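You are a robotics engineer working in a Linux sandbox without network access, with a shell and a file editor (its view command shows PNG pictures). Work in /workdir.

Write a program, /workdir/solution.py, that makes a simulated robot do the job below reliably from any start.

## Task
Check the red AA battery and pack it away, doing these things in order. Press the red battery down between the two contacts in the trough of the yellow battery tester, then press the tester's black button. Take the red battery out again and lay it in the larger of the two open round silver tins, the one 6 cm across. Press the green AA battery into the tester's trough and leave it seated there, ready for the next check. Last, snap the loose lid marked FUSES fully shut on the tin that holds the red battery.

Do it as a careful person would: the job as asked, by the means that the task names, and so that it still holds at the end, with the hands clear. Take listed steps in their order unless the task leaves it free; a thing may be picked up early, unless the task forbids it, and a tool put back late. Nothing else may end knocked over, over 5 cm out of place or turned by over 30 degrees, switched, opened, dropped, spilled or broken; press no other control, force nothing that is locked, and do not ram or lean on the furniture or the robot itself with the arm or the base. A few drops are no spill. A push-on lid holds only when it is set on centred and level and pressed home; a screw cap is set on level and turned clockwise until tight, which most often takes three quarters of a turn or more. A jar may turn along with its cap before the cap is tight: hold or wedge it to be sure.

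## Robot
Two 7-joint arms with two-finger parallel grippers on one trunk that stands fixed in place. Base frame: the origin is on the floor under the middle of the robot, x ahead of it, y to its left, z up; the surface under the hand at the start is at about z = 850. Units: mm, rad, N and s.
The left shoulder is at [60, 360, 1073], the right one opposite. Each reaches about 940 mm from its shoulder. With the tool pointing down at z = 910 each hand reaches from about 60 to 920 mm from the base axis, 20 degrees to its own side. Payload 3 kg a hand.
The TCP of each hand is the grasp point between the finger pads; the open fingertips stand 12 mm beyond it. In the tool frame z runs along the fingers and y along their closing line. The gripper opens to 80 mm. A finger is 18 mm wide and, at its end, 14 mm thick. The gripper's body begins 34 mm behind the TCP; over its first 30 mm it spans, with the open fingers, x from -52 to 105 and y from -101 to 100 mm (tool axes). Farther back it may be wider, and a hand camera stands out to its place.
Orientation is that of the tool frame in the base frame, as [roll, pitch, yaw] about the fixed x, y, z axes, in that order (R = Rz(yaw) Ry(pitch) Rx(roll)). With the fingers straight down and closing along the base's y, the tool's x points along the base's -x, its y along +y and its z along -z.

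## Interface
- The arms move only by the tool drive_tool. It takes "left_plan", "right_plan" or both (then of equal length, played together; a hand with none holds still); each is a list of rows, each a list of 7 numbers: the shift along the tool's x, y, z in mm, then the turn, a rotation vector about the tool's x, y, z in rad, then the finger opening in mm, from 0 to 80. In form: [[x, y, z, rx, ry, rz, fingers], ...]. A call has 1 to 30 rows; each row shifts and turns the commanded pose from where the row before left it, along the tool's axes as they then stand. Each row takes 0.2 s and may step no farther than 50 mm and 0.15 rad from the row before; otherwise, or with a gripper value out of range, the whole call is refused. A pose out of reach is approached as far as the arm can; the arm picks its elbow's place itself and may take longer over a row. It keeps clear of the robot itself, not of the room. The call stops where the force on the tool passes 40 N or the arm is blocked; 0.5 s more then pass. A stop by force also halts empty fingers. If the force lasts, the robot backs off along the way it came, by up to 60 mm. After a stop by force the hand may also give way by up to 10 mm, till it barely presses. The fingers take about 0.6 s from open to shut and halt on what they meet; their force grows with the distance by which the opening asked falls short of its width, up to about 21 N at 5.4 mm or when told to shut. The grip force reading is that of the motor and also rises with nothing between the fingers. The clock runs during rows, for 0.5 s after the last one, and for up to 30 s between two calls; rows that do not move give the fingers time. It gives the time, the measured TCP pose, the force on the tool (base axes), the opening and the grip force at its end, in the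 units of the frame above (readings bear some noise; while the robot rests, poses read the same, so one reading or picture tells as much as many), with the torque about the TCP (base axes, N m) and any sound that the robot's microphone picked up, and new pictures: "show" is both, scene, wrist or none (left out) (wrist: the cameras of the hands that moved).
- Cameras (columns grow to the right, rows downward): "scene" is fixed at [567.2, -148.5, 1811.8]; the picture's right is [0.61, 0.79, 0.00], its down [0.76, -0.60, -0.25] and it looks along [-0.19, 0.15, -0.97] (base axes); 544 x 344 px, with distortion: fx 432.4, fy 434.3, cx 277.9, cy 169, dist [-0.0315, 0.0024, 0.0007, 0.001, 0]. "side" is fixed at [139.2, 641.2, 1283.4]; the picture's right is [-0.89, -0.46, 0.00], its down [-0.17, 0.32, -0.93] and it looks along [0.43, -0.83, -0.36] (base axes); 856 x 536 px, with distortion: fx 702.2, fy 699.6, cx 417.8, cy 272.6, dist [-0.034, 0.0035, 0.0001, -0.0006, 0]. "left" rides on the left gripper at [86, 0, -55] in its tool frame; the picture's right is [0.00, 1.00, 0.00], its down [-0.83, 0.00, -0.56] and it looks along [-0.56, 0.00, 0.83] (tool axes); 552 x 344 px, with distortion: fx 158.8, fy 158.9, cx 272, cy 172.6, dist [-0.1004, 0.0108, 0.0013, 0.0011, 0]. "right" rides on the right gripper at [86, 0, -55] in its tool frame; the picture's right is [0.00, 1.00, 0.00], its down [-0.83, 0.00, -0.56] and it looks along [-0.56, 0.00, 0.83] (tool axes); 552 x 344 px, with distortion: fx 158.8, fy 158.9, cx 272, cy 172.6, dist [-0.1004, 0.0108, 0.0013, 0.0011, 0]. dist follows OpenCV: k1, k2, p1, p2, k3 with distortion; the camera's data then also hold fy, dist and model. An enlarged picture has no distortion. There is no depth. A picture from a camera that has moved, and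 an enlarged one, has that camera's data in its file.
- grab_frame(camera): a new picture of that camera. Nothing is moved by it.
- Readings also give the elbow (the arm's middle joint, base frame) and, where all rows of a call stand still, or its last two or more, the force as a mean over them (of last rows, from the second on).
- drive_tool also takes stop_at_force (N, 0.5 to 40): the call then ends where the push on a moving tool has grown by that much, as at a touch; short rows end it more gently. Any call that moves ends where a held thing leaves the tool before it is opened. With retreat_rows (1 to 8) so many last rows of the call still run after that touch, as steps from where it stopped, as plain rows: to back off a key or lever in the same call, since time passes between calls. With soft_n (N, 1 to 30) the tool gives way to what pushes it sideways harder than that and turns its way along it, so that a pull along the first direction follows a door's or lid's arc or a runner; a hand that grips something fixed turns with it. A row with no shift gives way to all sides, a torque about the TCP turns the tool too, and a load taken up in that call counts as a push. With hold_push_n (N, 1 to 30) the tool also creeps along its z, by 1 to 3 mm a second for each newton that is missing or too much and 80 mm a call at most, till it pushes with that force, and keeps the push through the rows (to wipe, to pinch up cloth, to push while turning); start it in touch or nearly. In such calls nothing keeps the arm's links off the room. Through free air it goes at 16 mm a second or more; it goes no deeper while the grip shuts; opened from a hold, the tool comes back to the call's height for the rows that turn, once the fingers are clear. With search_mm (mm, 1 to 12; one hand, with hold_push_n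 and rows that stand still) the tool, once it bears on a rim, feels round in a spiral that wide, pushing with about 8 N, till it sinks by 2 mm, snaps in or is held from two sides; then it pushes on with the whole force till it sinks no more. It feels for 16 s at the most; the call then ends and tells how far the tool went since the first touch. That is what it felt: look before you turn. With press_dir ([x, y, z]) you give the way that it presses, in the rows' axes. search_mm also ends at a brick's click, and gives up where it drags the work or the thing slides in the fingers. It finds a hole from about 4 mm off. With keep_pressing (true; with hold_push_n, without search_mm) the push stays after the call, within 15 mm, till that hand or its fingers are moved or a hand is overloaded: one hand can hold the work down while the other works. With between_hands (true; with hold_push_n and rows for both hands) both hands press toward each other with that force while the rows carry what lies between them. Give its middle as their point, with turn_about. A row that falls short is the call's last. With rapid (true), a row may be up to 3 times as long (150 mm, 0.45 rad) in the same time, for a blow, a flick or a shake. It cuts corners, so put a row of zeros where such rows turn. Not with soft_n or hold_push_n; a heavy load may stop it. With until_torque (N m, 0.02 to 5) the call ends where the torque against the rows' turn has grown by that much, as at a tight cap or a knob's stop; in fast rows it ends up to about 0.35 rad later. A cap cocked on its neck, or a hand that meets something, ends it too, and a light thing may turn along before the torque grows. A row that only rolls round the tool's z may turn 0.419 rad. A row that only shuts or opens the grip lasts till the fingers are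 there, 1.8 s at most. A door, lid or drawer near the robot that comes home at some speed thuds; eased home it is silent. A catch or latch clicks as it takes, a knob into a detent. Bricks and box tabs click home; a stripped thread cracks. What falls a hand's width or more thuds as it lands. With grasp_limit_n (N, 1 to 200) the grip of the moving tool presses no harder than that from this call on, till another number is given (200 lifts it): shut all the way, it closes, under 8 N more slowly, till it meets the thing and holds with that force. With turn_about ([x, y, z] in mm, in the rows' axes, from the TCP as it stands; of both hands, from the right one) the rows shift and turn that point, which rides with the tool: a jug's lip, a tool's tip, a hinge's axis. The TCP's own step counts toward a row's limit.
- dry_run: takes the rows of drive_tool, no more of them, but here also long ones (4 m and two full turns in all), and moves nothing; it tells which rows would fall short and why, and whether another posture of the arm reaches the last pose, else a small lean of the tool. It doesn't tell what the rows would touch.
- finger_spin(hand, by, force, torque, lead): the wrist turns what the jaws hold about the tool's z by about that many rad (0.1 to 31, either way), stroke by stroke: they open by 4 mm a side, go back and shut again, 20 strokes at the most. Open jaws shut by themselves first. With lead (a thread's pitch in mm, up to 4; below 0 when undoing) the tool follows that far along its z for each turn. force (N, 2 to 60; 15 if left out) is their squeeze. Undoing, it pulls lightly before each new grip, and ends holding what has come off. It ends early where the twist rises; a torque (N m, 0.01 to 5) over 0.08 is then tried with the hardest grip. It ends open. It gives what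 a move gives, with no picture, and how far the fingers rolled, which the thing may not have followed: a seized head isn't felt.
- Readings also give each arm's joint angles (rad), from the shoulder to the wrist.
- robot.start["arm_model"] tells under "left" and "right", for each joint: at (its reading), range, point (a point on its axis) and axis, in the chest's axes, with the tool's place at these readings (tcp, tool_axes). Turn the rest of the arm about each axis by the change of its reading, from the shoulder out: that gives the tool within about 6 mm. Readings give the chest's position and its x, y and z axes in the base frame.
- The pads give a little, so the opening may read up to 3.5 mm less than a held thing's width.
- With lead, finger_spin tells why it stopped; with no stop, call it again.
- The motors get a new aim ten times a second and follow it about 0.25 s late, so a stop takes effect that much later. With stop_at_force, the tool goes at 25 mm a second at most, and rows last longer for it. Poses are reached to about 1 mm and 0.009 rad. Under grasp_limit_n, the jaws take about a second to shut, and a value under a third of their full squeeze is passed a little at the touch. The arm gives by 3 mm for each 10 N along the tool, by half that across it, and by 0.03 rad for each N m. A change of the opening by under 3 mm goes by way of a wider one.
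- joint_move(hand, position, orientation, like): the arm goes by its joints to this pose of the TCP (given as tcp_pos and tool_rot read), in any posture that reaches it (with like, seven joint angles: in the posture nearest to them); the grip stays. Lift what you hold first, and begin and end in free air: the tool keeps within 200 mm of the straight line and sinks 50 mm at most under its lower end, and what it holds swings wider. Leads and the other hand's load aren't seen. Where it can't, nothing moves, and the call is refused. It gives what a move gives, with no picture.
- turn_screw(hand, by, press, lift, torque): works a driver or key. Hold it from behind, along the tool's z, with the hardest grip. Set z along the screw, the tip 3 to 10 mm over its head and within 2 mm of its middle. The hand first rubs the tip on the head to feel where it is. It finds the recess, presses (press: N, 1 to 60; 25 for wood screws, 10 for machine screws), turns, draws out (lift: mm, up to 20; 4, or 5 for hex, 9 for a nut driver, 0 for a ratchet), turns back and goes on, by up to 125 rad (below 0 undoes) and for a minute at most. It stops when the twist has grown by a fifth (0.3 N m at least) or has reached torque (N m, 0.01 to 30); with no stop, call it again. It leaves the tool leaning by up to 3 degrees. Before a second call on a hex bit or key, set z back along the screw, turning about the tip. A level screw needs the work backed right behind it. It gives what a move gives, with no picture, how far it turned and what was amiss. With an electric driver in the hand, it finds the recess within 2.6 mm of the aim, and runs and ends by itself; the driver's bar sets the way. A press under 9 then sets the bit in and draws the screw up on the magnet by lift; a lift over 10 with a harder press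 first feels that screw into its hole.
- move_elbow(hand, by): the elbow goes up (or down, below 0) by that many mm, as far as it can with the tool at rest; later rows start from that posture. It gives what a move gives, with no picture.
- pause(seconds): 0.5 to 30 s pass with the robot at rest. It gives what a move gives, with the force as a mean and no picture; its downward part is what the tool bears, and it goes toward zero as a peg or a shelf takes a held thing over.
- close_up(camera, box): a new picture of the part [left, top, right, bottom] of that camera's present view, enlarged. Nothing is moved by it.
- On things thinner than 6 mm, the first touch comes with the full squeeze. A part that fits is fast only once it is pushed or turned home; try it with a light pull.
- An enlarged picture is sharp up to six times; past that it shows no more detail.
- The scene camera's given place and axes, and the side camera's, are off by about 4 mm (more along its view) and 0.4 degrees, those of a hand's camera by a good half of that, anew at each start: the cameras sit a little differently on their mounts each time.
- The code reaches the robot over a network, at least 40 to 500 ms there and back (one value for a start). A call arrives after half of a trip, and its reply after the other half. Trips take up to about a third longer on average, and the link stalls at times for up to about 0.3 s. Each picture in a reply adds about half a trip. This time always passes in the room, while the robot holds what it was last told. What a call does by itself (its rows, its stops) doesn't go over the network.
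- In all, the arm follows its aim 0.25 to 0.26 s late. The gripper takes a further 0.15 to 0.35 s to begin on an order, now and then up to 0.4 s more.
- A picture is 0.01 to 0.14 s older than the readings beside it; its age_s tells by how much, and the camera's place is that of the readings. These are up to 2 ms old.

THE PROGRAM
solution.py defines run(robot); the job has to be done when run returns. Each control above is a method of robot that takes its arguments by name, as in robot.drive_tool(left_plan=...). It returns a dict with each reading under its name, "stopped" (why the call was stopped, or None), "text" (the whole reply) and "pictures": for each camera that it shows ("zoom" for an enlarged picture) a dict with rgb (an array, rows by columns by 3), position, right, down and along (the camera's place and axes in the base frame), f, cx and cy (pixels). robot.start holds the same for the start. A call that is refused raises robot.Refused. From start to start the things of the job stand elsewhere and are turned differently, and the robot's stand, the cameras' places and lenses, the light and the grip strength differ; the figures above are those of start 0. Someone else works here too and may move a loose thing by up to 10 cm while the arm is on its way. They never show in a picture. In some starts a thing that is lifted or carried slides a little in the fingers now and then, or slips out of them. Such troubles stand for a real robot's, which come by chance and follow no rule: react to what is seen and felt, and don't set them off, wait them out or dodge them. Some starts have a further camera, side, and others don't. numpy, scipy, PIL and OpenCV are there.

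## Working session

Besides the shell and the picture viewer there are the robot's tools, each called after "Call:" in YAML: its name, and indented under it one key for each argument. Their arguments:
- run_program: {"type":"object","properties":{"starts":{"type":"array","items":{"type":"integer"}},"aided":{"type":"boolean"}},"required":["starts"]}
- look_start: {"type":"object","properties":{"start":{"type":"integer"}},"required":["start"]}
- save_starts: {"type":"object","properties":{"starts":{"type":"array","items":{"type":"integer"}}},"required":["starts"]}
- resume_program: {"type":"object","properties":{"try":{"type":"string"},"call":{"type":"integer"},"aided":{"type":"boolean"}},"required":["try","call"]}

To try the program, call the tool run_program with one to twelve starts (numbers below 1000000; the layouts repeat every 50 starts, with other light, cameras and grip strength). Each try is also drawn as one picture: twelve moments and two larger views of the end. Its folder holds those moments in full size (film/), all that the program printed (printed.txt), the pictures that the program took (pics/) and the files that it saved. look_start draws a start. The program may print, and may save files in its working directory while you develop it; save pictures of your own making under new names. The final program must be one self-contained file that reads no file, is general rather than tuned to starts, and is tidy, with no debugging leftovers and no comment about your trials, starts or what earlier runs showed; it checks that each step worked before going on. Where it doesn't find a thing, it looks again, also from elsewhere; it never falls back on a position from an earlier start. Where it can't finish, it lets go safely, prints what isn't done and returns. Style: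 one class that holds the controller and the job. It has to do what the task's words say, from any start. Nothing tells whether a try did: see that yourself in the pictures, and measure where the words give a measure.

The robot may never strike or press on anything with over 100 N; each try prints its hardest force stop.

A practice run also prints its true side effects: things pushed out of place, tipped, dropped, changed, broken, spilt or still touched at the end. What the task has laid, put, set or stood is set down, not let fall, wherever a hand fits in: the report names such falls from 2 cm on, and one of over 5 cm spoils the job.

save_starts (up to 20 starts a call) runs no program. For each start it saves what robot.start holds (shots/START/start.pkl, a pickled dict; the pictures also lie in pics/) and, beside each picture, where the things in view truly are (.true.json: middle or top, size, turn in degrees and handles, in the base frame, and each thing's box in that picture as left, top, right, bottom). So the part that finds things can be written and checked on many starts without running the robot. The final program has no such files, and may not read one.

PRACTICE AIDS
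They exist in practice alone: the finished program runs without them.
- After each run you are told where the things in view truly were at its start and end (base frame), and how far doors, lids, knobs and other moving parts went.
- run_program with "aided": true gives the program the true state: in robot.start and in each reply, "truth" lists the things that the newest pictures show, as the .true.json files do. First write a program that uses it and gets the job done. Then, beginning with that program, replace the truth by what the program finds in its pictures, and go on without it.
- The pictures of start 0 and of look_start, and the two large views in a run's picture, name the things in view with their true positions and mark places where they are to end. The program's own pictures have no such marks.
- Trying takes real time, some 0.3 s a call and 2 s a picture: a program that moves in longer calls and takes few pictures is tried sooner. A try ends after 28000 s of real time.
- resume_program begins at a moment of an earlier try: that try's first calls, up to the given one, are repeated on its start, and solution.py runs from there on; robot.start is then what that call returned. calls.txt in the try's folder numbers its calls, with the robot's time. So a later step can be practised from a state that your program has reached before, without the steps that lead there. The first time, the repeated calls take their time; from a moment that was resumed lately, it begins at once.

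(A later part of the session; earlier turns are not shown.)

```bash
cd /workdir && wc -l dev/main.py dev/main_v5.py solution.py && cat dev/main.py | sed -n 1,420p
```

```text
  1166 dev/main.py
  1120 dev/main_v5.py
  1120 solution.py
  3406 total
"""Test the red AA battery, pack it in the large tin, seat the green one and shut the tin.

Things are found by fitting their outlines to the edges that the hand cameras see. Each step
looks before it acts, checks its result, and begins afresh after a setback (a RuntimeError)
such as a slip or a thing that has been moved. Units are mm, rad and N, in the base frame.

A thing's pose is seven numbers: a point, a direction, and how much wider its outline looks.
    tester    middle of the dial     from the trough toward the dial
    battery   its middle             from the silver cap toward the flat end
    tin, lid  middle of the top      out of the top
A hand's stance is (position, yaw, lean), the lean being a rotation vector in the base frame.
"""
from itertools import product

import cv2
import numpy as np
from scipy.ndimage import gaussian_filter, gaussian_filter1d, map_coordinates, maximum_filter
from scipy.optimize import least_squares
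from scipy.spatial.transform import Rotation

UP = np.array([0.0, 0.0, 1.0])
UPRIGHT = np.zeros(3)
ATTEMPTS = 8

# The robot.
SIDE = {"left": 1, "right": -1}
OTHER = {"left": "right", "right": "left"}
REACH = 795.0
FINGERTIP = 12.0
FINGER_WIDTH = 18.0
FINGER_THICKNESS = 14.0
TABLE_ABOUT = 850.0

# How far past the expected contact the hand goes on feeling for it.
OVERTRAVEL = 8.0

# Heights over the table: of the empty hand, of the looking hand, and under a carried thing.
CLEAR_HEIGHT = 75.0
VIEW_HEIGHT = 100.0
BATTERY_GAP = 35.0
SHELF_GAP = 27.5
LID_GAP = 47.0

# The batteries.
BATTERIES = ("red", "green")
BATTERY_RADIUS = 7.25
BATTERY_HALF = 25.0
SLEEVE_HALF = 18.75
SLEEVE_SHIFT = 5.55
GRIP_DEPTH = 4.7
GRIP_PLAY = 5.25

# The tester. Places are given from the dial's middle; the shelf is its flat top by the trough.
DIAL_HALF = (19.1, 26.15)
DIAL_HEIGHT = 24.6
CASE_MIDDLE = np.array([-21.3, -12.0, 0.0])
CASE_HALF = (46.0, 45.0)
SEAT = np.array([-54.3, -12.0, -5.35])
SHELF = np.array([-27.0, -12.0, -0.6])
BUTTON = np.array([0.0, -43.0, 4.4])
BUTTON_TRAVEL = 5.0
TROUGH_LEAN = 0.286

# The tin and its lid.
DISCS = ("tin", "lid")
RIM_RADIUS = 30.05
RIM_HEIGHT = 24.0
TIN_FLOOR = 3.7
LID_RADIUS = 31.1
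LID_HEIGHT = 11.0
SHUT_HEIGHT = 25.5
HOOK_TILT = 0.175

# For each thing: the tint it shows in, its half size, the heights at which it may lie level, the
# heights and tilts at which it may lie propped, the share of its outline that must be seen when
# level and when propped, the step in which turns are tried, and how far a fit may take its pose.
BATTERY_LOOKS = {"size": 26, "levels": (7.25, 19.25, 31.25), "props": ((20, 0.45),),
                 "shares": (0.68, 0.75), "step": 0.1, "spread": (3, 3, 3, 0.1, 0.1, 0.05, 0.4)}
LOOKS = {
    "red": {"tint": "red", **BATTERY_LOOKS},
    "green": {"tint": "green", **BATTERY_LOOKS},
    "tester": {"tint": "white", "size": 34, "levels": (DIAL_HEIGHT,), "props": (),
               "shares": (0.68,), "step": 0.06, "spread": (3, 3, 0, 0.05, 0.05, 0, 0.1)},
    "tin": {"tint": "silver", "size": 32, "levels": (RIM_HEIGHT,), "props": (),
            "shares": (0.68,), "step": 0.4, "spread": (3, 3, 0, 0, 0, 0, 0.1)},
    "lid": {"tint": "silver", "size": 32, "levels": (11, 26, 35), "props": ((25, 0.52), (28, 0.22)),
            "shares": (0.75, 0.4), "step": 0.3, "spread": (3, 3, 3, 0.1, 0.1, 0, 0.02)},
}

# The coloured patch by which a thing is first picked out: its tint, least strength and radius.
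PATCHES = {"red": ("red", 0.65, 5), "green": ("green", 0.2, 5), "tester": ("yellow", 0.45, 22)}


def unit(vectors):
    return vectors / np.linalg.norm(vectors, axis=-1, keepdims=True)


def heading(yaw):
    return np.array([np.cos(yaw), np.sin(yaw), 0.0])


def bearing(vector):
    return np.arctan2(vector[1], vector[0])


def apart(first, second):
    """Level distance between two points."""
    return np.linalg.norm(first[..., :2] - second[..., :2], axis=-1)


def orient(yaw, lean):
    """The tool's rotation in a stance; its camera looks down and along the heading."""
    return Rotation.from_rotvec(lean) * Rotation.from_euler("xyz", [np.pi, 0, np.pi + yaw])


def grid(centre, half, cell):
    """A level square of points."""
    steps = cell * np.arange(-round(half / cell), round(half / cell) + 1)
    return centre + np.stack(np.meshgrid(steps, steps, [0.0], indexing="ij"), -1)[:, :, 0]


def require(condition, trouble):
    if not condition:
        raise RuntimeError(trouble)


class Job:
    """The controller of the two arms, and the job that it does with them."""

    def __init__(self, robot):
        self.robot = robot
        self.setbacks = RuntimeError, ValueError, robot.Refused
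        self.reading = robot.start
        self.table = TABLE_ABOUT
        self.table_felt = False
        self.aim, self.opening, self.lens, self.mount = {}, {}, {}, {}
        for hand in SIDE:
            self.hand = hand
            self.aim[hand] = self.measured_stance()
            self.opening[hand] = 80.0
            position, rotation = self.tool()
            view = self.make_view(robot.start["pictures"][hand], hand)
            self.lens[hand] = {**view, "eye": rotation.inv().apply(view["eye"] - position),
                               "axes": rotation.inv().apply(view["axes"])}
        self.known = {}
        self.last_view = {}
        self.origin = {}
        self.held = None
        self.snapped = False
        self.jammed = False

    # ---------------------------------------------------------------- pictures

    def call(self, control, **arguments):
        """Use one of the robot's controls and listen for the lid's snap."""
        reply = getattr(self.robot, control)(**arguments)
        self.snapped |= any("heard" in line and "snap" in line for line in reply["text"].splitlines())
        return reply

    def make_view(self, picture, camera):
        view = {
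            "rgb": picture["rgb"].astype(np.float32),
            "eye": np.array(picture["position"], float),
            "axes": np.array([picture["right"], picture["down"], picture["along"]], float),
            "focal": np.array([picture["f"], picture.get("fy", picture["f"])]),
            "middle": np.array([picture["cx"], picture["cy"]]),
            "dist": picture.get("dist", np.zeros(5)),
        }
        return self.remount(view, self.mount.get(camera, np.zeros(6)))

    @staticmethod
    def remount(view, mount):
        """Correct a view by the shift and the turn with which its camera sits on the mount."""
        return {**view, "eye": view["eye"] + mount[:3] @ view["axes"],
                "axes": Rotation.from_rotvec(mount[3:]).as_matrix() @ view["axes"]}

    @staticmethod
    def project(view, points):
        local = (points - view["eye"]) @ view["axes"].T
        depth = np.maximum(local[..., 2], 1.0)
        x, y = local[..., 0] / depth, local[..., 1] / depth
        k1, k2, p1, p2, k3 = view["dist"]
        r2 = x * x + y * y
        gain = 1 + r2 * (k1 + r2 * (k2 + r2 * k3))
        bent = [x * gain + 2 * p1 * x * y + p2 * (r2 + 2 * x * x),
                y * gain + 2 * p2 * x * y + p1 * (r2 + 2 * y * y)]
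        return view["middle"] + view["focal"] * np.stack(bent, -1)

    def zoom(self, centre, half, camera=None):
        """An enlarged view of a level disc, or None if it lies outside the camera's field."""
        camera = camera or self.hand
        position, rotation = self.tool(camera)
        lens = self.lens[camera]
        lens = {**lens, "eye": position + rotation.apply(lens["eye"]), "axes": rotation.apply(lens["axes"])}
        rim = np.array([centre + half * heading(yaw) for yaw in np.linspace(0, 2 * np.pi, 24)])
        pixels = np.clip(self.project(lens, rim), 0, np.array(lens["rgb"].shape[1::-1]) - 1)
        if np.ptp(pixels, axis=0).min() < 10:
            return None
        box = [int(value) for value in (*pixels.min(0), *pixels.max(0))]
        return self.make_view(self.call("close_up", camera=camera, box=box)["pictures"]["zoom"], camera)

    @staticmethod
    def tinted(view, tint):
        """An image that is about one higher on things of this tint than around them."""
        red, green, blue = cv2.split(cv2.GaussianBlur(view["rgb"], (0, 0), 0.7) + 4)
        if tint == "white":
            return blue / np.percentile(blue, 90)
        more, less, contrast = {
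            "red": (red, np.maximum(green, blue), 0.5),
            "green": (green, np.maximum(red, blue), 0.4),
            "yellow": (np.minimum(red, green), blue, 0.7),
            "silver": (blue, red, 0.2),
        }[tint]
        return (more - less) / (more + less) / contrast

    def sample(self, view, image, points):
        """The image's values at points in the room; NaN outside the picture."""
        pixels = self.project(view, points)
        return map_coordinates(image, [pixels[..., 1], pixels[..., 0]], order=1, cval=np.nan)

    # ---------------------------------------------------------------- outlines

    @staticmethod
    def outline(name, pose, eye):
        """Points on a thing's visible edges, with the outward and the lengthwise way at each."""
        centre, direction, swell = pose[:3], unit(pose[3:6]), pose[6]
        if name == "tester":
            axes = direction, np.cross(UP, direction)
            run = np.linspace(-1, 1, 25)[:, None]
            sides = [(k, sign) for k in (0, 1) for sign in (-1, 1)]
            points = [sign * (DIAL_HALF[k] + swell) * axes[k] + run * (DIAL_HALF[1 - k] - 2) * axes[1 - k]
                      for k, sign in sides]
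            outward = np.repeat([sign * axes[k] for k, sign in sides], len(run), axis=0)
            return centre + np.vstack(points), outward, np.cross(UP, outward)
        if name in BATTERIES:
            across = unit(np.cross(direction, eye - centre))
            run = np.linspace(-1, 1, 15)[:, None]
            arc = np.cos(0.8 * run) * np.cross(across, direction) + np.sin(0.8 * run) * across
            points = [sign * SLEEVE_HALF * direction + BATTERY_RADIUS * arc for sign in (-1, 1)]
            points += [sign * (BATTERY_RADIUS - 0.5 + swell) * across + run * (SLEEVE_HALF - 2) * direction
                       for sign in (-1, 1)]
            outward = np.repeat([-direction, direction, -across, across], len(run), axis=0)
            lengthwise = [np.cross(direction, arc)] * 2 + [np.tile(direction, (2 * len(run), 1))]
            return centre + SLEEVE_SHIFT * direction + np.vstack(points), outward, np.vstack(lengthwise)
        first = unit(np.cross([0.0, 1.0, 0.0], direction))
        angles = np.linspace(0, 2 * np.pi, 120, endpoint=False)[:, None]
        outward = np.cos(angles) * first + np.sin(angles) * np.cross(direction, first)
        radius = RIM_RADIUS if name == "tin" else LID_RADIUS
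        return centre + (radius + swell) * outward, outward, np.cross(direction, outward)

    def match(self, view, image, name, poses, half, cell=0.7):
        """Slide the outlines of poses that share their point over a level square.

        Gives the best pose at each spot of the square, and its score.
        """
        centre, eye = poses[0][:3], view["eye"]
        spots = grid(centre, half, cell)
        plan = gaussian_filter(self.sample(view, image, spots), 1.0)
        slopes = np.nan_to_num(np.array(np.gradient(plan), np.float32)) / cell
        slopes /= np.hypot(*slopes) + 0.08
        scores = np.zeros((len(poses), *plan.shape), np.float32)
        for pose, score in zip(poses, scores):
            points, outward, _ = self.outline(name, pose, eye)
            flat = eye + (points - eye) * (centre[2] - eye[2]) / (points[:, 2:] - eye[2])
            index = np.round((flat - centre)[:, :2] / cell).astype(int)
            size = np.abs(index).max()
            for k in (0, 1):
                kernel = np.zeros((2 * size + 1, 2 * size + 1), np.float32)
                np.add.at(kernel, tuple((index + size).T), -outward[:, k] / len(points))
                score += cv2.filter2D(slopes[k], -1, kernel, borderType=cv2.BORDER_CONSTANT)
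        return np.dstack([spots, np.array(poses)[scores.argmax(0), 3:]]), scores.max(0)

    def trace(self, view, image, name, pose, reach):
        """Find the edges near an outline, each as a plane through the camera."""
        points, outward, lengthwise = self.outline(name, pose, view["eye"])
        step, margin = 0.1, 10
        count = round(reach / step) + margin
        offsets = step * np.arange(-count, count + 1)
        profiles = self.sample(view, image, points[:, None] + offsets[:, None] * outward[:, None])
        falls = np.nan_to_num(-gaussian_filter1d(profiles, 2.0, axis=1, order=1))[:, margin:-margin] / step
        peaks = falls.argmax(1)
        found = points + offsets[margin + peaks][:, None] * outward
        return {
            "view": view, "image": image,
            "planes": unit(np.cross(found - view["eye"], lengthwise)) @ view["axes"].T,
            "good": (peaks > 0) & (peaks < falls.shape[1] - 1) & (falls.max(1) > 0.12),
        }

    def gaps(self, name, pose, edges, view=None):
        """How far an outline lies from traced edges."""
        view = view or edges["view"]
        points = self.outline(name, pose, view["eye"])[0]
        return np.sum((points - view["eye"]) @ view["axes"].T * edges["planes"], axis=1)

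    def fit(self, name, guess, traces, spread, tolerance):
        """The pose near a guess that best suits traced edges; gaps over the tolerance count less."""
        def errors(change):
            gaps = np.concatenate([self.gaps(name, guess + change * spread, edges)[edges["good"]]
                                   for edges in traces])
            softened = np.sign(gaps) * tolerance * np.sqrt(np.log1p((gaps / tolerance) ** 2))
            return np.concatenate([softened / 0.3, change])

        pose = guess + least_squares(errors, np.zeros(7), method="lm").x * spread
        pose[3:6] = unit(pose[3:6])
        return pose

    def refine(self, name, pose, traces, spread, reaches):
        """Trace and fit in turn. Gives the pose, the edges, and the least share of them that agree."""
        for reach in reaches:
            traces = [self.trace(edges["view"], edges["image"], name, pose, reach) for edges in traces]
            pose = self.fit(name, pose, traces, spread, 0.3)
        for edges in traces:
            edges["good"] &= np.abs(self.gaps(name, pose, edges)) < 0.6
        return pose, traces, min(edges["good"].mean() for edges in traces)

    def yellow_case(self, view, dial):
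        """The share of the tester's top, between its dial and its trough, that shows yellow."""
        spots = np.array([(along, aside, 0) for along in (-32, -38, -44) for aside in range(-44, 21, 8)])
        return np.mean(self.sample(view, self.tinted(view, "yellow"), self.on_tester(spots, dial)) > 0.35)

    def shiny_cap(self, view, battery):
        """How much the end of a battery where its cap should be looks like bare metal."""
        centre, direction = battery[:3], battery[3:6]
        across = unit(np.cross(direction, view["eye"] - centre))
        run = np.linspace(-1, 1, 21)[:, None, None]
        arc = np.sqrt(1 - run ** 2) * np.cross(across, direction) + 1.2 * run * across
        cap = centre + np.linspace(-21, -15.5, 8)[:, None] * direction + BATTERY_RADIUS * arc
        brightness = np.log(self.sample(view, gaussian_filter(view["rgb"].sum(2), 0.7), cap) + 12).mean(1)
        silver = self.sample(view, self.tinted(view, "silver"), cap[6:15]).mean()
        return np.nan_to_num(silver + 10 * np.abs(np.diff(brightness)).mean(), nan=-1)

    def right_way_round(self, view, name, pose):
        """Settle the half turn that the outline of a battery or of the dial leaves open."""
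        if name in DISCS:
            return pose
        shift, evidence = (0, self.yellow_case) if name == "tester" else (2 * SLEEVE_SHIFT, self.shiny_cap)
        turned = np.r_[pose[:3] + shift * pose[3:6], -pose[3:6], pose[6]]
        return max(pose, turned, key=lambda option: evidence(view, option))

    def reads_fuses(self, view, pose):
        """Whether the word FUSES is written across a disc, at any turn."""
        word = np.zeros((80, 260), np.uint8)
        cv2.putText(word, "FUSES", (10, 65), cv2.FONT_HERSHEY_SIMPLEX, 2, 255, 5)
        left, top, width, height = cv2.boundingRect(word)
        word = cv2.resize(word[top:top + height, left:left + width], (64, 15), interpolation=cv2.INTER_AREA)
        word = gaussian_filter(-np.pad(word, 4).astype(np.float32), 1.2)
        face = pose[:3] + grid(np.zeros(3), 24, 0.5) @ Rotation.align_vectors([UP], [pose[3:6]])[0].as_matrix()
        plan = gaussian_filter(np.nan_to_num(self.sample(view, view["rgb"][..., 0], face)), 1.0)
        middle = len(plan) // 2
        for degrees in range(0, 360, 4):
            turned = cv2.warpAffine(plan, cv2.getRotationMatrix2D((middle, middle), degrees, 1), plan.shape)
            if cv2.matchTemplate(turned[middle - 18:middle + 19], word, cv2.TM_CCOEFF_NORMED).max() > 0.55:
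                return True
        return False

    # ---------------------------------------------------------------- finding things

    def likely_poses(self, name, place, height, tilt):
        """The ways in which a thing may lie at a place, at one height and tilt."""
        turns = np.arange(0, 2 * np.pi if tilt else np.pi, LOOKS[name]["step"])
        if name in DISCS:
            turns, tilt = turns if tilt else [0], np.pi / 2 - tilt
        return [np.r_[place[:2], self.table + height, np.cos(tilt) * heading(turn) + np.sin(tilt) * UP, 0]
                for turn in turns]

    def candidates(self, view, image, name, groups, half, within):
        """Give the poses that match best, each at another place, within a distance of the groups' point."""
        results = [self.match(view, image, name, group, half) for group in groups]
        poses = np.vstack([result[0].reshape(-1, 7) for result in results])
        scores = np.concatenate([result[1].ravel() for result in results])
        scores[apart(poses, groups[0][0]) > within] = 0
        for _ in range(3 if name == "lid" else 1):
            if scores.max() > 0.22:
                pose = poses[scores.argmax()]
                scores[apart(poses, pose) < 15] = 0
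                yield pose

    def searches(self, name, guess, afresh):
        """Give the groups of poses to try in turn, with the share of the outline that must be seen."""
        looks = LOOKS[name]
        if afresh:
            doubts = (-20, 0, 20) if name == "tester" and not self.table_felt else (0,)
            level = [(height + doubt, 0) for height in looks["levels"] for doubt in doubts]
            for rests, needed in zip((level, looks["props"]), looks["shares"]):
                yield [self.likely_poses(name, guess, *rest) for rest in rests], needed
            return
        heights = [guess[2]]
        if name == "lid" and self.held:
            heights = guess[2] - np.array((0, 2, 4, 6))
        elif name in ("tester", "tin") and self.table_felt:
            heights = [self.table + looks["levels"][0]]
        yield [[np.r_[guess[:2], height, guess[3:]]] for height in heights], 0.55

    def sight(self, name, guess, afresh=False, camera=None):
        """Measure a thing in one enlarged view. Gives its pose and edges, or None twice.

        Afresh, only the guess's place is used, and the thing is tried level, then propped.
        Otherwise a battery is taken to be at the guess's height, which one view hardly tells.
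        """
        looks = LOOKS[name]
        half = looks["size"] + (45 if afresh else 22)
        view = self.zoom(guess[:3], half, camera)
        if view is None:
            return None, None
        image = self.tinted(view, looks["tint"])
        spread = np.array(looks["spread"], float)
        if name in BATTERIES and not afresh:
            spread[2] = 0
        elif not self.table_felt:
            spread[2] = 10
        untraced = [{"view": view, "image": image}]
        for groups, needed in self.searches(name, guess, afresh):
            for pose in self.candidates(view, image, name, groups, half, half if afresh else 22):
                pose = self.right_way_round(view, name, pose) if afresh else pose
                pose, (edges,), share = self.refine(name, pose, untraced, spread, (4, 2, 1))
                if share >= needed and (not afresh or self.looks_like(name, view, pose)):
                    return pose, edges
        return None, None

    def looks_like(self, name, view, pose):
```

```bash
cd /workdir && ls runs | tail -5 && ls runs/042_start5 && cat runs/042_start5/log.txt | head -150
```

```text
042_start17
042_start2
042_start3
042_start5
042_start8
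calls.txt
data.pkl
film
film.png
log.txt
pics
printed.txt
solution.py
  2    sight survey>scan red afresh left NONE at [ 762.5 -154.5  865. ] 0.38 
  3    sight survey>scan red afresh left NONE at [564.5 600.  865. ] 0.25 
  4    sight survey>scan red afresh left [582.89 131.1  858.66  -0.53   0.85   0.02   0.02] 0.95 dT [1.89 1.1  1.66] dyaw 0.2 tilt 0
  6    sight survey>scan green afresh left [556.12 -69.64 857.33   0.89   0.46  -0.02  -0.14] 0.92 dT [1.12 0.36 0.33] dyaw -0.6 tilt 0
  8    sight survey>scan green afresh right [552.64 -74.51 857.89   0.88   0.48  -0.02  -0.24] 0.92 dT [-2.36 -4.51  0.89] dyaw 0.9 tilt 0
 10    sight survey>scan tester afresh left [668.    31.87 874.54   1.    -0.     0.     0.23] 1.0 dT [ 2.96  0.05 12.54]
 12    sight survey>scan tin afresh left NONE at [663.5  28.5 865. ] 0.26 
 13    sight survey>scan tin afresh left NONE at [ 587.  -253.5  865. ] 1.0 
 14    sight survey>scan tin afresh left NONE at [882.5 438.  865. ] 0.22 
 15    sight survey>scan tin afresh left [ 498.32 -334.16  876.52    0.      0.      1.      0.05] 0.89 dT [ 0.32  5.84 14.52]
 17    sight survey>scan tin afresh right [ 498.3  -341.38  873.63    0.      0.      1.     -0.02] 0.99 dT [ 0.3  -1.38 11.63]
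 19    sight survey>scan lid afresh left NONE at [663.5  28.5 865. ] 0.27 
 20    sight survey>scan lid afresh left [ 590.35 -259.43  860.51    0.      0.01    1.     -0.  ] 1.0 dT [0.35 0.57 4.51]
 22    sight survey>scan lid afresh right NONE at [ 500. -342.  865.] 0.28 
 23    sight survey>scan lid afresh right NONE at [665.   34.5 865. ] 0.35 
 24    sight survey>scan lid afresh right [ 590.86 -260.88  858.61   -0.01    0.01    1.     -0.  ] 1.0 dT [ 0.86 -0.88  2.61]
 25 t19.1 r survey>use>park>travel>move>drive rows6 [389.6, -558.9, 1089.6] F [-0.9, -0.3, 0.4] w 79.9 
 26 t20.6 l pick>locate>choose_hand>calibrate>travel>move>drive rows4 [634.2, 50.4, 1045.0] F [0.1, 0.4, 0.4] w 80.0 
       err [ 1.4  -0.46  0.46] 0.006
 27    sight pick>locate>choose_hand>calibrate tester afresh  [667.3   32.48 875.99   1.    -0.     0.     0.16] 1.0 dT [ 2.25  0.72 13.99]
 28 t24.2 l pick>locate>choose_hand>calibrate>travel>move>drive rows8 [632.3, 51.7, 955.1] F [-0.2, -1.0, 1.3] w 80.0 
 29    sight pick>locate>choose_hand>calibrate tester   [667.36  30.72 876.06   1.    -0.     0.     0.23] 1.0 dT [ 2.3  -1.02 14.06]
 30 t26.7 l pick>locate>choose_hand>calibrate>travel>move>drive rows8 [632.7, 49.8, 945.5] F [-0.1, 0.2, 0.2] w 80.0 
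 31    sight pick>locate>choose_hand>calibrate tester   [665.41  30.8  877.     1.    -0.     0.     0.08] 1.0 dT [ 0.37 -1.04 15.  ]
 32 t29.7 l pick>locate>choose_hand>calibrate>travel>move>drive rows10 [629.2, 49.2, 932.3] F [-0.3, -0.5, 0.1] w 80.0 
 33    sight pick>locate>choose_hand>calibrate tester   [664.12  31.81 876.91   1.    -0.     0.     0.12] 1.0 dT [-0.93  0.03 14.91]
 34 t35.1 l pick>locate>choose_hand>calibrate>feel_table>travel>move>drive rows22 [637.5, 2.9, 907.7] F [0.0, 0.1, -0.7] w 0.0 
 35 t38.5 l pick>locate>choose_hand>calibrate>feel_table>touch>drive rows17 [637.5, 3.4, 886.4] F [0.2, -0.2, 0.3] w 0.0 TOUCH 13
 36 t39.7 l pick>locate>choose_hand>calibrate>feel_table>shift>move>drive rows3 [638.1, 3.0, 906.1] F [0.4, 0.1, -0.7] w 0.0 
       CAL left [ 0.02 -2.31  1.4  -0.11  0.53 -0.  ] table 850.4 [665.43  32.32 875.     1.    -0.     0.     0.  ] dT [ 0.38  0.55 13.  ]
 37 t41.4 l pick>locate>travel>move>drive rows5 [623.5, 83.7, 951.0] F [0.1, 0.0, 1.2] w 80.2 
       err [1.45 0.3  0.6 ] 0.006
 38    sight pick>locate red afresh  [581.72 130.24 856.65  -0.52   0.85  -0.03  -0.05] 0.93 dT [ 0.72  0.24 -0.35] dyaw -0.3 tilt 0
 39 t43.5 l pick>locate>travel>move>drive rows3 [643.9, 134.2, 949.1] F [0.1, -0.8, -0.6] w 80.2 
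       err [-0.61 -0.5  -1.3 ] 0.004
 40    sight pick>locate red   [581.64 130.32 856.65  -0.53   0.85  -0.02   0.09] 0.95 dT [ 0.64  0.32 -0.35] dyaw 0.0 tilt 0
       stereo red [581.67 130.29 856.63  -0.53   0.85  -0.02   0.01] 0.93 dT [ 0.67  0.29 -0.37] dyaw -0.1 tilt 0
       GRIPS [(14, 0.0, 0.0), (50, 3.0, -0.0), (50, 3.0, -0.0), (14, 15.0, 0.0), (14, 15.0, 0.0)]
 41 t45.9 l pick>take_battery>travel>move>drive rows7 [582.0, 129.3, 910.4] F [0.3, -0.4, 0.1] w 24.8 
 42    sight pick>take_battery>refresh red   NONE at [581.67 130.29 857.65] -1 
!!!! RuntimeError('red: it has been moved')
 43 t47.3 l pick>let_go>open_up>lift_clear>drive rows2 [581.3, 128.4, 924.7] F [-0.5, 0.1, -0.4] w 24.8 
       err [-0.47 -1.59 -0.7 ] 0.002
 45    sight pick>locate>choose_hand>place>scan red afresh left [503.71  99.2  856.7   -0.96   0.27  -0.02   0.12] 0.97 dT [ 0.71  0.2  -0.3 ] dyaw 0.2 tilt 126
 46 t50.4 l pick>locate>travel>move>drive rows5 [536.1, 46.2, 951.0] F [-0.2, -0.1, -0.3] w 80.0 
 47    sight pick>locate red afresh  [503.92  98.97 857.61  -0.96   0.28   0.03  -0.07] 0.87 dT [ 0.92 -0.03  0.61] dyaw -0.3 tilt 126
 48 t52.5 l pick>locate>travel>move>drive rows3 [565.7, 96.9, 949.0] F [0.2, -0.4, 0.4] w 80.0 
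       err [ 0.39  1.43 -1.4 ] 0.004
 49    sight pick>locate red   [503.85  99.37 857.61  -0.96   0.28  -0.01   0.02] 1.0 dT [0.85 0.37 0.61] dyaw -0.3 tilt 126
       stereo red [504.03  99.13 857.15  -0.96   0.28  -0.02   0.02] 0.88 dT [1.03 0.13 0.15] dyaw -0.3 tilt 126
       GRIPS [(14, 0.0, 0.0), (50, 3.0, -0.0), (50, 3.0, -0.0), (14, 15.0, 0.0), (14, 15.0, 0.0)]
 50 t54.5 l pick>take_battery>travel>move>drive rows4 [503.7, 97.9, 909.9] F [-1.8, -0.1, 0.9] w 25.0 
 51    sight pick>take_battery>refresh red   [503.47  99.25 857.65  -0.96   0.28   0.     0.13] 0.95 dT [0.47 0.25 0.65] dyaw -0.2 tilt 126
 52 t59.6 l pick>take_battery>touch>drive rows21 [503.8, 100.0, 865.8] F [0.7, 0.8, 0.4] w 25.0 
 53 t60.7 l pick>take_battery>grasp>fingers>drive rows1 [503.8, 100.1, 865.9] F [-0.3, 0.5, -0.2] w 12.9 
       hold [-0.48 -0.    8.25] [ 1.   -0.    0.02]
 54 t64.3 l stage>set_down>travel>move>drive rows15 [560.1, 25.0, 900.9] F [-0.3, -0.3, -1.5] w 12.9 
 55 t68.2 l stage>set_down>touch>drive rows20 [560.5, 25.6, 866.1] F [0.8, 0.5, -0.1] w 12.9 TOUCH 16
 56 t69.5 l stage>release>fingers>drive rows1 [560.4, 26.6, 865.8] F [0.0, 0.5, 0.3] w 18.2 
 57 t71.0 l stage>release>shift>move>drive rows4 [559.3, 25.4, 895.5] F [0.7, -1.0, 0.2] w 18.2 
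 58 t74.4 l stage>travel>move>drive rows14 [539.4, 34.9, 905.3] F [0.4, 0.5, 0.6] w 0.0 
 59 t76.1 l stage>move>drive rows5 [537.8, 33.4, 865.2] F [-0.5, 0.6, -0.5] w 0.0 
 60 t81.8 l stage>drive rows25 [566.6, 21.1, 865.2] F [0.4, 0.0, -0.5] w 0.0 
 61 t82.8 l stage>shift>move>drive rows2 [562.8, 22.7, 864.9] F [0.0, -0.1, -0.3] w 0.0 
 62 t84.5 l stage>shift>move>drive rows5 [562.1, 23.1, 911.6] F [-0.2, 0.4, 0.6] w 0.0 
       err [-1.3   0.01  1.39] 0.002
#### CASE 0 front -23
 63 t86.0 l pick>locate>travel>move>drive rows4 [612.2, -39.9, 950.6] F [0.4, 0.9, 0.2] w 79.8 
       err [ 0.39 -2.33  0.2 ] 0.004
 64    sight pick>locate red afresh  [583.24  16.13 856.31   0.36   0.93   0.01   0.29] 0.93 dT [ 1.24  0.13 -0.69] dyaw -0.0 tilt 90
 65 t88.0 l pick>locate>travel>move>drive rows3 [642.9, 7.2, 950.4] F [0.2, 0.3, 0.7] w 79.8 
       err [ 0.25 -1.97  0.  ] 0.004
 66    sight pick>locate red   [582.73  16.11 856.31   0.36   0.93  -0.03   0.14] 0.95 dT [ 0.73  0.11 -0.69] dyaw -0.4 tilt 90
       stereo red [582.88  16.19 856.61   0.36   0.93  -0.01   0.15] 0.93 dT [ 0.88  0.19 -0.39] dyaw -0.2 tilt 90
 67    sight pick>take_battery>neighbours>refresh tester   [665.81  32.15 875.     1.    -0.01   0.     0.02] 1.0 dT [-0.26  0.46 13.  ]
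       GRIPS [(50, 9.0, 4.0), (14, 24.0, -4.5)]
 68 t90.1 l pick>take_battery>travel>move>drive rows4 [573.2, 16.9, 910.6] F [0.5, 0.2, 0.2] w 60.9 
       err [0.15 1.19 0.95] 0.004
 69    sight pick>take_battery>refresh red   [581.36  16.38 857.65   0.38   0.92  -0.03  -0.74] 0.98 dT [-0.64  0.38  0.65] dyaw -1.4 tilt 90
 70 t95.2 l pick>take_battery>touch>drive rows21 [573.7, 16.8, 864.3] F [0.5, -0.5, 0.4] w 60.9 
 71 t97.1 l pick>take_battery>grasp>fingers>drive rows1 [573.8, 16.8, 864.4] F [0.5, 0.1, 0.0] w 49.3 
       hold [-8.66  0.    6.77] [0.   1.   0.01]
 72 t98.9 l pick>take_battery>grip_deeper>to_shelf>set_down>travel>move>drive rows6 [630.2, 19.9, 902.4] F [0.2, 0.5, -0.6] w 49.3 
       err [ 0.12 -0.45  2.79] 0.007
 73 t101.4 l pick>take_battery>grip_deeper>to_shelf>set_down>touch>drive rows13 [630.3, 21.3, 888.4] F [-0.8, -0.1, -0.4] w 49.3 TOUCH 9
 74 t102.9 l pick>take_battery>grip_deeper>release>fingers>drive rows1 [630.3, 21.3, 888.4] F [-0.2, 0.1, -0.4] w 55.2 
 75 t104.4 l pick>take_battery>grip_deeper>release>shift>move>drive rows4 [630.3, 23.2, 918.4] F [0.0, 0.5, 0.7] w 55.2 
       err [-0.    1.85  0.  ] 0.007
!!!! RuntimeError('red: put down to be taken afresh')
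 76 t105.2 l pick>let_go>open_up>lift_clear>drive rows1 [630.5, 22.7, 925.4] F [0.0, -0.3, -0.7] w 55.2 
 77 t107.1 l pick>locate>travel>move>drive rows5 [672.0, -29.9, 950.8] F [0.3, -0.2, 0.0] w 80.2 
 78    sight pick>locate red afresh  [639.13  22.07 880.28   0.01   1.     0.01   0.17] 0.95 dT [ 1.13  0.07 -0.72] dyaw -0.6 tilt 90
 79 t109.2 l pick>locate>travel>move>drive rows3 [702.0, 16.3, 951.3] F [-0.6, -0.1, 0.5] w 80.2 
       err [ 1.43 -1.27  0.9 ] 0.007
 80    sight pick>locate red   [638.66  21.81 880.28   0.01   1.    -0.02   0.05] 0.95 dT [ 0.66 -0.19 -0.72] dyaw -0.5 tilt 90
       stereo red [638.71  21.99 880.86   0.01   1.    -0.     0.02] 0.92 dT [ 0.71 -0.01 -0.14] dyaw -0.6 tilt 90
 81    sight pick>take_battery>is_seated>refresh tester   [667.3   31.96 875.     1.    -0.02   0.    -0.05] 1.0 dT [ 0.08  1.01 13.  ]
       GRIPS [(14, 0.0, 0.0), (50, 3.0, 0.0), (50, 3.0, 0.0), (14, 15.0, 0.0), (14, 15.0, 0.0)]
 82 t112.2 l pick>take_battery>travel>move>drive rows9 [638.1, 21.3, 932.9] F [0.3, 0.2, 0.9] w 25.8 
 83    sight pick>take_battery>refresh red   [638.34  21.92 880.86   0.01   1.    -0.01   0.02] 0.93 dT [ 0.34 -0.08 -0.14] dyaw -0.4 tilt 90
 84 t117.4 l pick>take_battery>touch>drive rows21 [637.8, 21.2, 888.4] F [0.0, -0.8, 1.3] w 25.8 
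 85 t118.6 l pick>take_battery>grasp>fingers>drive rows1 [637.8, 21.2, 888.4] F [0.4, -0.4, -0.4] w 13.3 
       hold [0.78 0.   7.55] [1.   0.   0.01]
#### RESULT 0 front -23 setbacks 1
 86 t122.1 l stage>set_down>travel>move>drive rows14 [664.1, -60.5, 900.1] F [-0.1, -0.2, 0.4] w 13.3 
 87 t126.3 l stage>set_down>touch>drive rows20 [663.9, -61.2, 864.3] F [0.1, -0.7, 0.0] w 13.3 TOUCH 17
 88 t127.5 l stage>release>fingers>drive rows1 [663.8, -61.2, 864.3] F [0.0, 0.6, -0.4] w 18.1 
 89 t129.0 l stage>release>shift>move>drive rows4 [664.1, -59.6, 894.8] F [0.4, -0.2, 0.4] w 18.1 
       err [0.17 1.58 0.5 ] 0.002
 90 t132.5 l stage>travel>move>drive rows14 [666.2, -80.9, 904.7] F [0.0, 0.1, -0.4] w 0.0 
       err [-1.23  1.25 -0.7 ] 0.007
 91 t134.2 l stage>move>drive rows5 [668.1, -81.1, 866.0] F [-1.3, -0.4, -0.4] w 0.0 
 92 t139.8 l stage>drive rows25 [663.4, -53.4, 865.5] F [0.2, -0.9, 0.3] w 0.0 
 93 t140.9 l stage>shift>move>drive rows2 [663.3, -55.5, 865.2] F [0.2, -0.5, -0.5] w 0.0 
 94 t142.6 l stage>shift>move>drive rows5 [663.7, -58.0, 909.8] F [0.3, 0.2, 0.3] w 0.0 
       err [ 0.24 -2.19 -0.56] 0.006
#### CASE 1 right 10
 95 t144.9 l pick>locate>travel>move>drive rows8 [690.9, -89.9, 951.9] F [0.8, 0.1, 0.1] w 79.4 
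       err [-0.02  0.46  1.5 ] 0.003
 96    sight pick>locate red afresh  [661.09 -36.63 855.67  -0.99  -0.15  -0.     0.93] 0.97 dT [ 1.09  1.37 -1.33] dyaw -0.4 tilt 64
 97 t147.0 l pick>locate>travel>move>drive rows3 [723.0, -43.1, 949.7] F [0.4, 0.5, 0.0] w 79.4 
 98    sight pick>locate red   [660.64 -37.62 855.67  -0.99  -0.13   0.04   0.13] 0.93 dT [ 0.64  0.38 -1.33] dyaw -1.3 tilt 64
       stereo red [660.74 -37.37 856.71  -0.99  -0.14   0.02   0.11] 0.78 dT [ 0.74  0.63 -0.29] dyaw -0.8 tilt 64
 99    sight pick>take_battery>neighbours>refresh tester   [667.47  31.72 875.     1.    -0.02   0.    -0.04] 1.0 dT [ 0.26  0.73 13.  ]
       GRIPS [(50, 5.0, 0.5), (50, 3.0, -3.5)]
100 t149.9 l pick>take_battery>travel>move>drive rows8 [662.0, -43.7, 908.8] F [0.3, 0.2, 0.4] w 60.3 
       err [ 0.05 -1.45 -0.85] 0.005
101 t154.8 l pick>take_battery>touch>drive rows21 [661.8, -42.1, 865.2] F [-0.2, -0.3, -0.3] w 60.3 
102 t156.6 l pick>take_battery>grasp>fingers>drive rows1 [661.9, -42.4, 865.4] F [0.3, -0.9, -1.2] w 49.3 
       hold [ 5.11 -0.    7.77] [ 0.   -1.   -0.02]
103 t159.8 l pick>take_battery>grip_deeper>to_shelf>set_down>travel>move>drive rows13 [645.4, 19.7, 901.6] F [-0.4, 0.1, -0.5] w 49.3 
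104 t162.4 l pick>take_battery>grip_deeper>to_shelf>set_down>touch>drive rows13 [646.4, 19.5, 889.6] F [0.6, 0.0, 1.3] w 49.3 TOUCH 10
105 t163.7 l pick>take_battery>grip_deeper>release>fingers>drive rows1 [645.3, 19.6, 889.8] F [0.1, 0.5, -0.2] w 55.1 
106 t165.2 l pick>take_battery>grip_deeper>release>shift>move>drive rows4 [645.2, 19.8, 921.0] F [0.6, 0.1, 0.5] w 55.1 
       err [-0.81  0.25  1.34] 0.008
!!!! RuntimeError('red: put down to be taken afresh')
107 t166.1 l pick>let_go>open_up>lift_clear>drive rows1 [646.0, 20.0, 925.7] F [-0.5, 0.8, -0.2] w 55.1 
108 t167.8 l pick>locate>travel>move>drive rows5 [673.2, -32.8, 951.0] F [0.3, -0.2, -0.4] w 79.9 
       err [-1.42 -0.48  0.6 ] 0.003
109    sight pick>locate red afresh  [640.2   20.37 880.39  -0.04  -1.     0.05   0.08] 0.93 dT [ 0.2   0.37 -0.61] dyaw -1.1 tilt 64
110 t169.9 l pick>locate>travel>move>drive rows3 [702.8, 15.0, 950.4] F [0.7, 0.1, 0.0] w 79.9 
111    sight pick>locate red   [639.96  20.55 880.39  -0.02  -1.     0.     0.2 ] 0.93 dT [-0.04  0.55 -0.61] dyaw -0.3 tilt 64
       stereo red [640.04  20.59 880.56  -0.02  -1.     0.     0.1 ] 0.92 dT [ 0.04  0.59 -0.44] dyaw -0.2 tilt 64
112    sight pick>take_battery>is_seated>refresh tester   [667.26  31.87 875.     1.    -0.02   0.    -0.03] 0.91 dT [ 0.03  0.97 13.  ]
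       GRIPS [(14, 0.0, 0.0), (50, 3.0, 0.0), (50, 3.0, 0.0), (14, 15.0, -0.0), (14, 15.0, -0.0)]
113 t173.1 l pick>take_battery>travel>move>drive rows9 [639.6, 21.8, 931.6] F [-0.5, 0.3, -0.2] w 25.3 
       err [-0.44  1.21 -0.96] 0.005
114    sight pick>take_battery>refresh red   [640.1   20.09 880.56  -0.01  -1.     0.01  -0.48] 0.83 dT [ 0.1   0.09 -0.44] dyaw 0.4 tilt 64
115 t178.2 l pick>take_battery>touch>drive rows21 [640.3, 22.3, 887.9] F [-0.4, -0.5, 0.2] w 25.3 
116 t179.5 l pick>take_battery>grasp>fingers>drive rows1 [640.3, 22.3, 887.8] F [-0.6, 0.4, 0.0] w 13.3 
```

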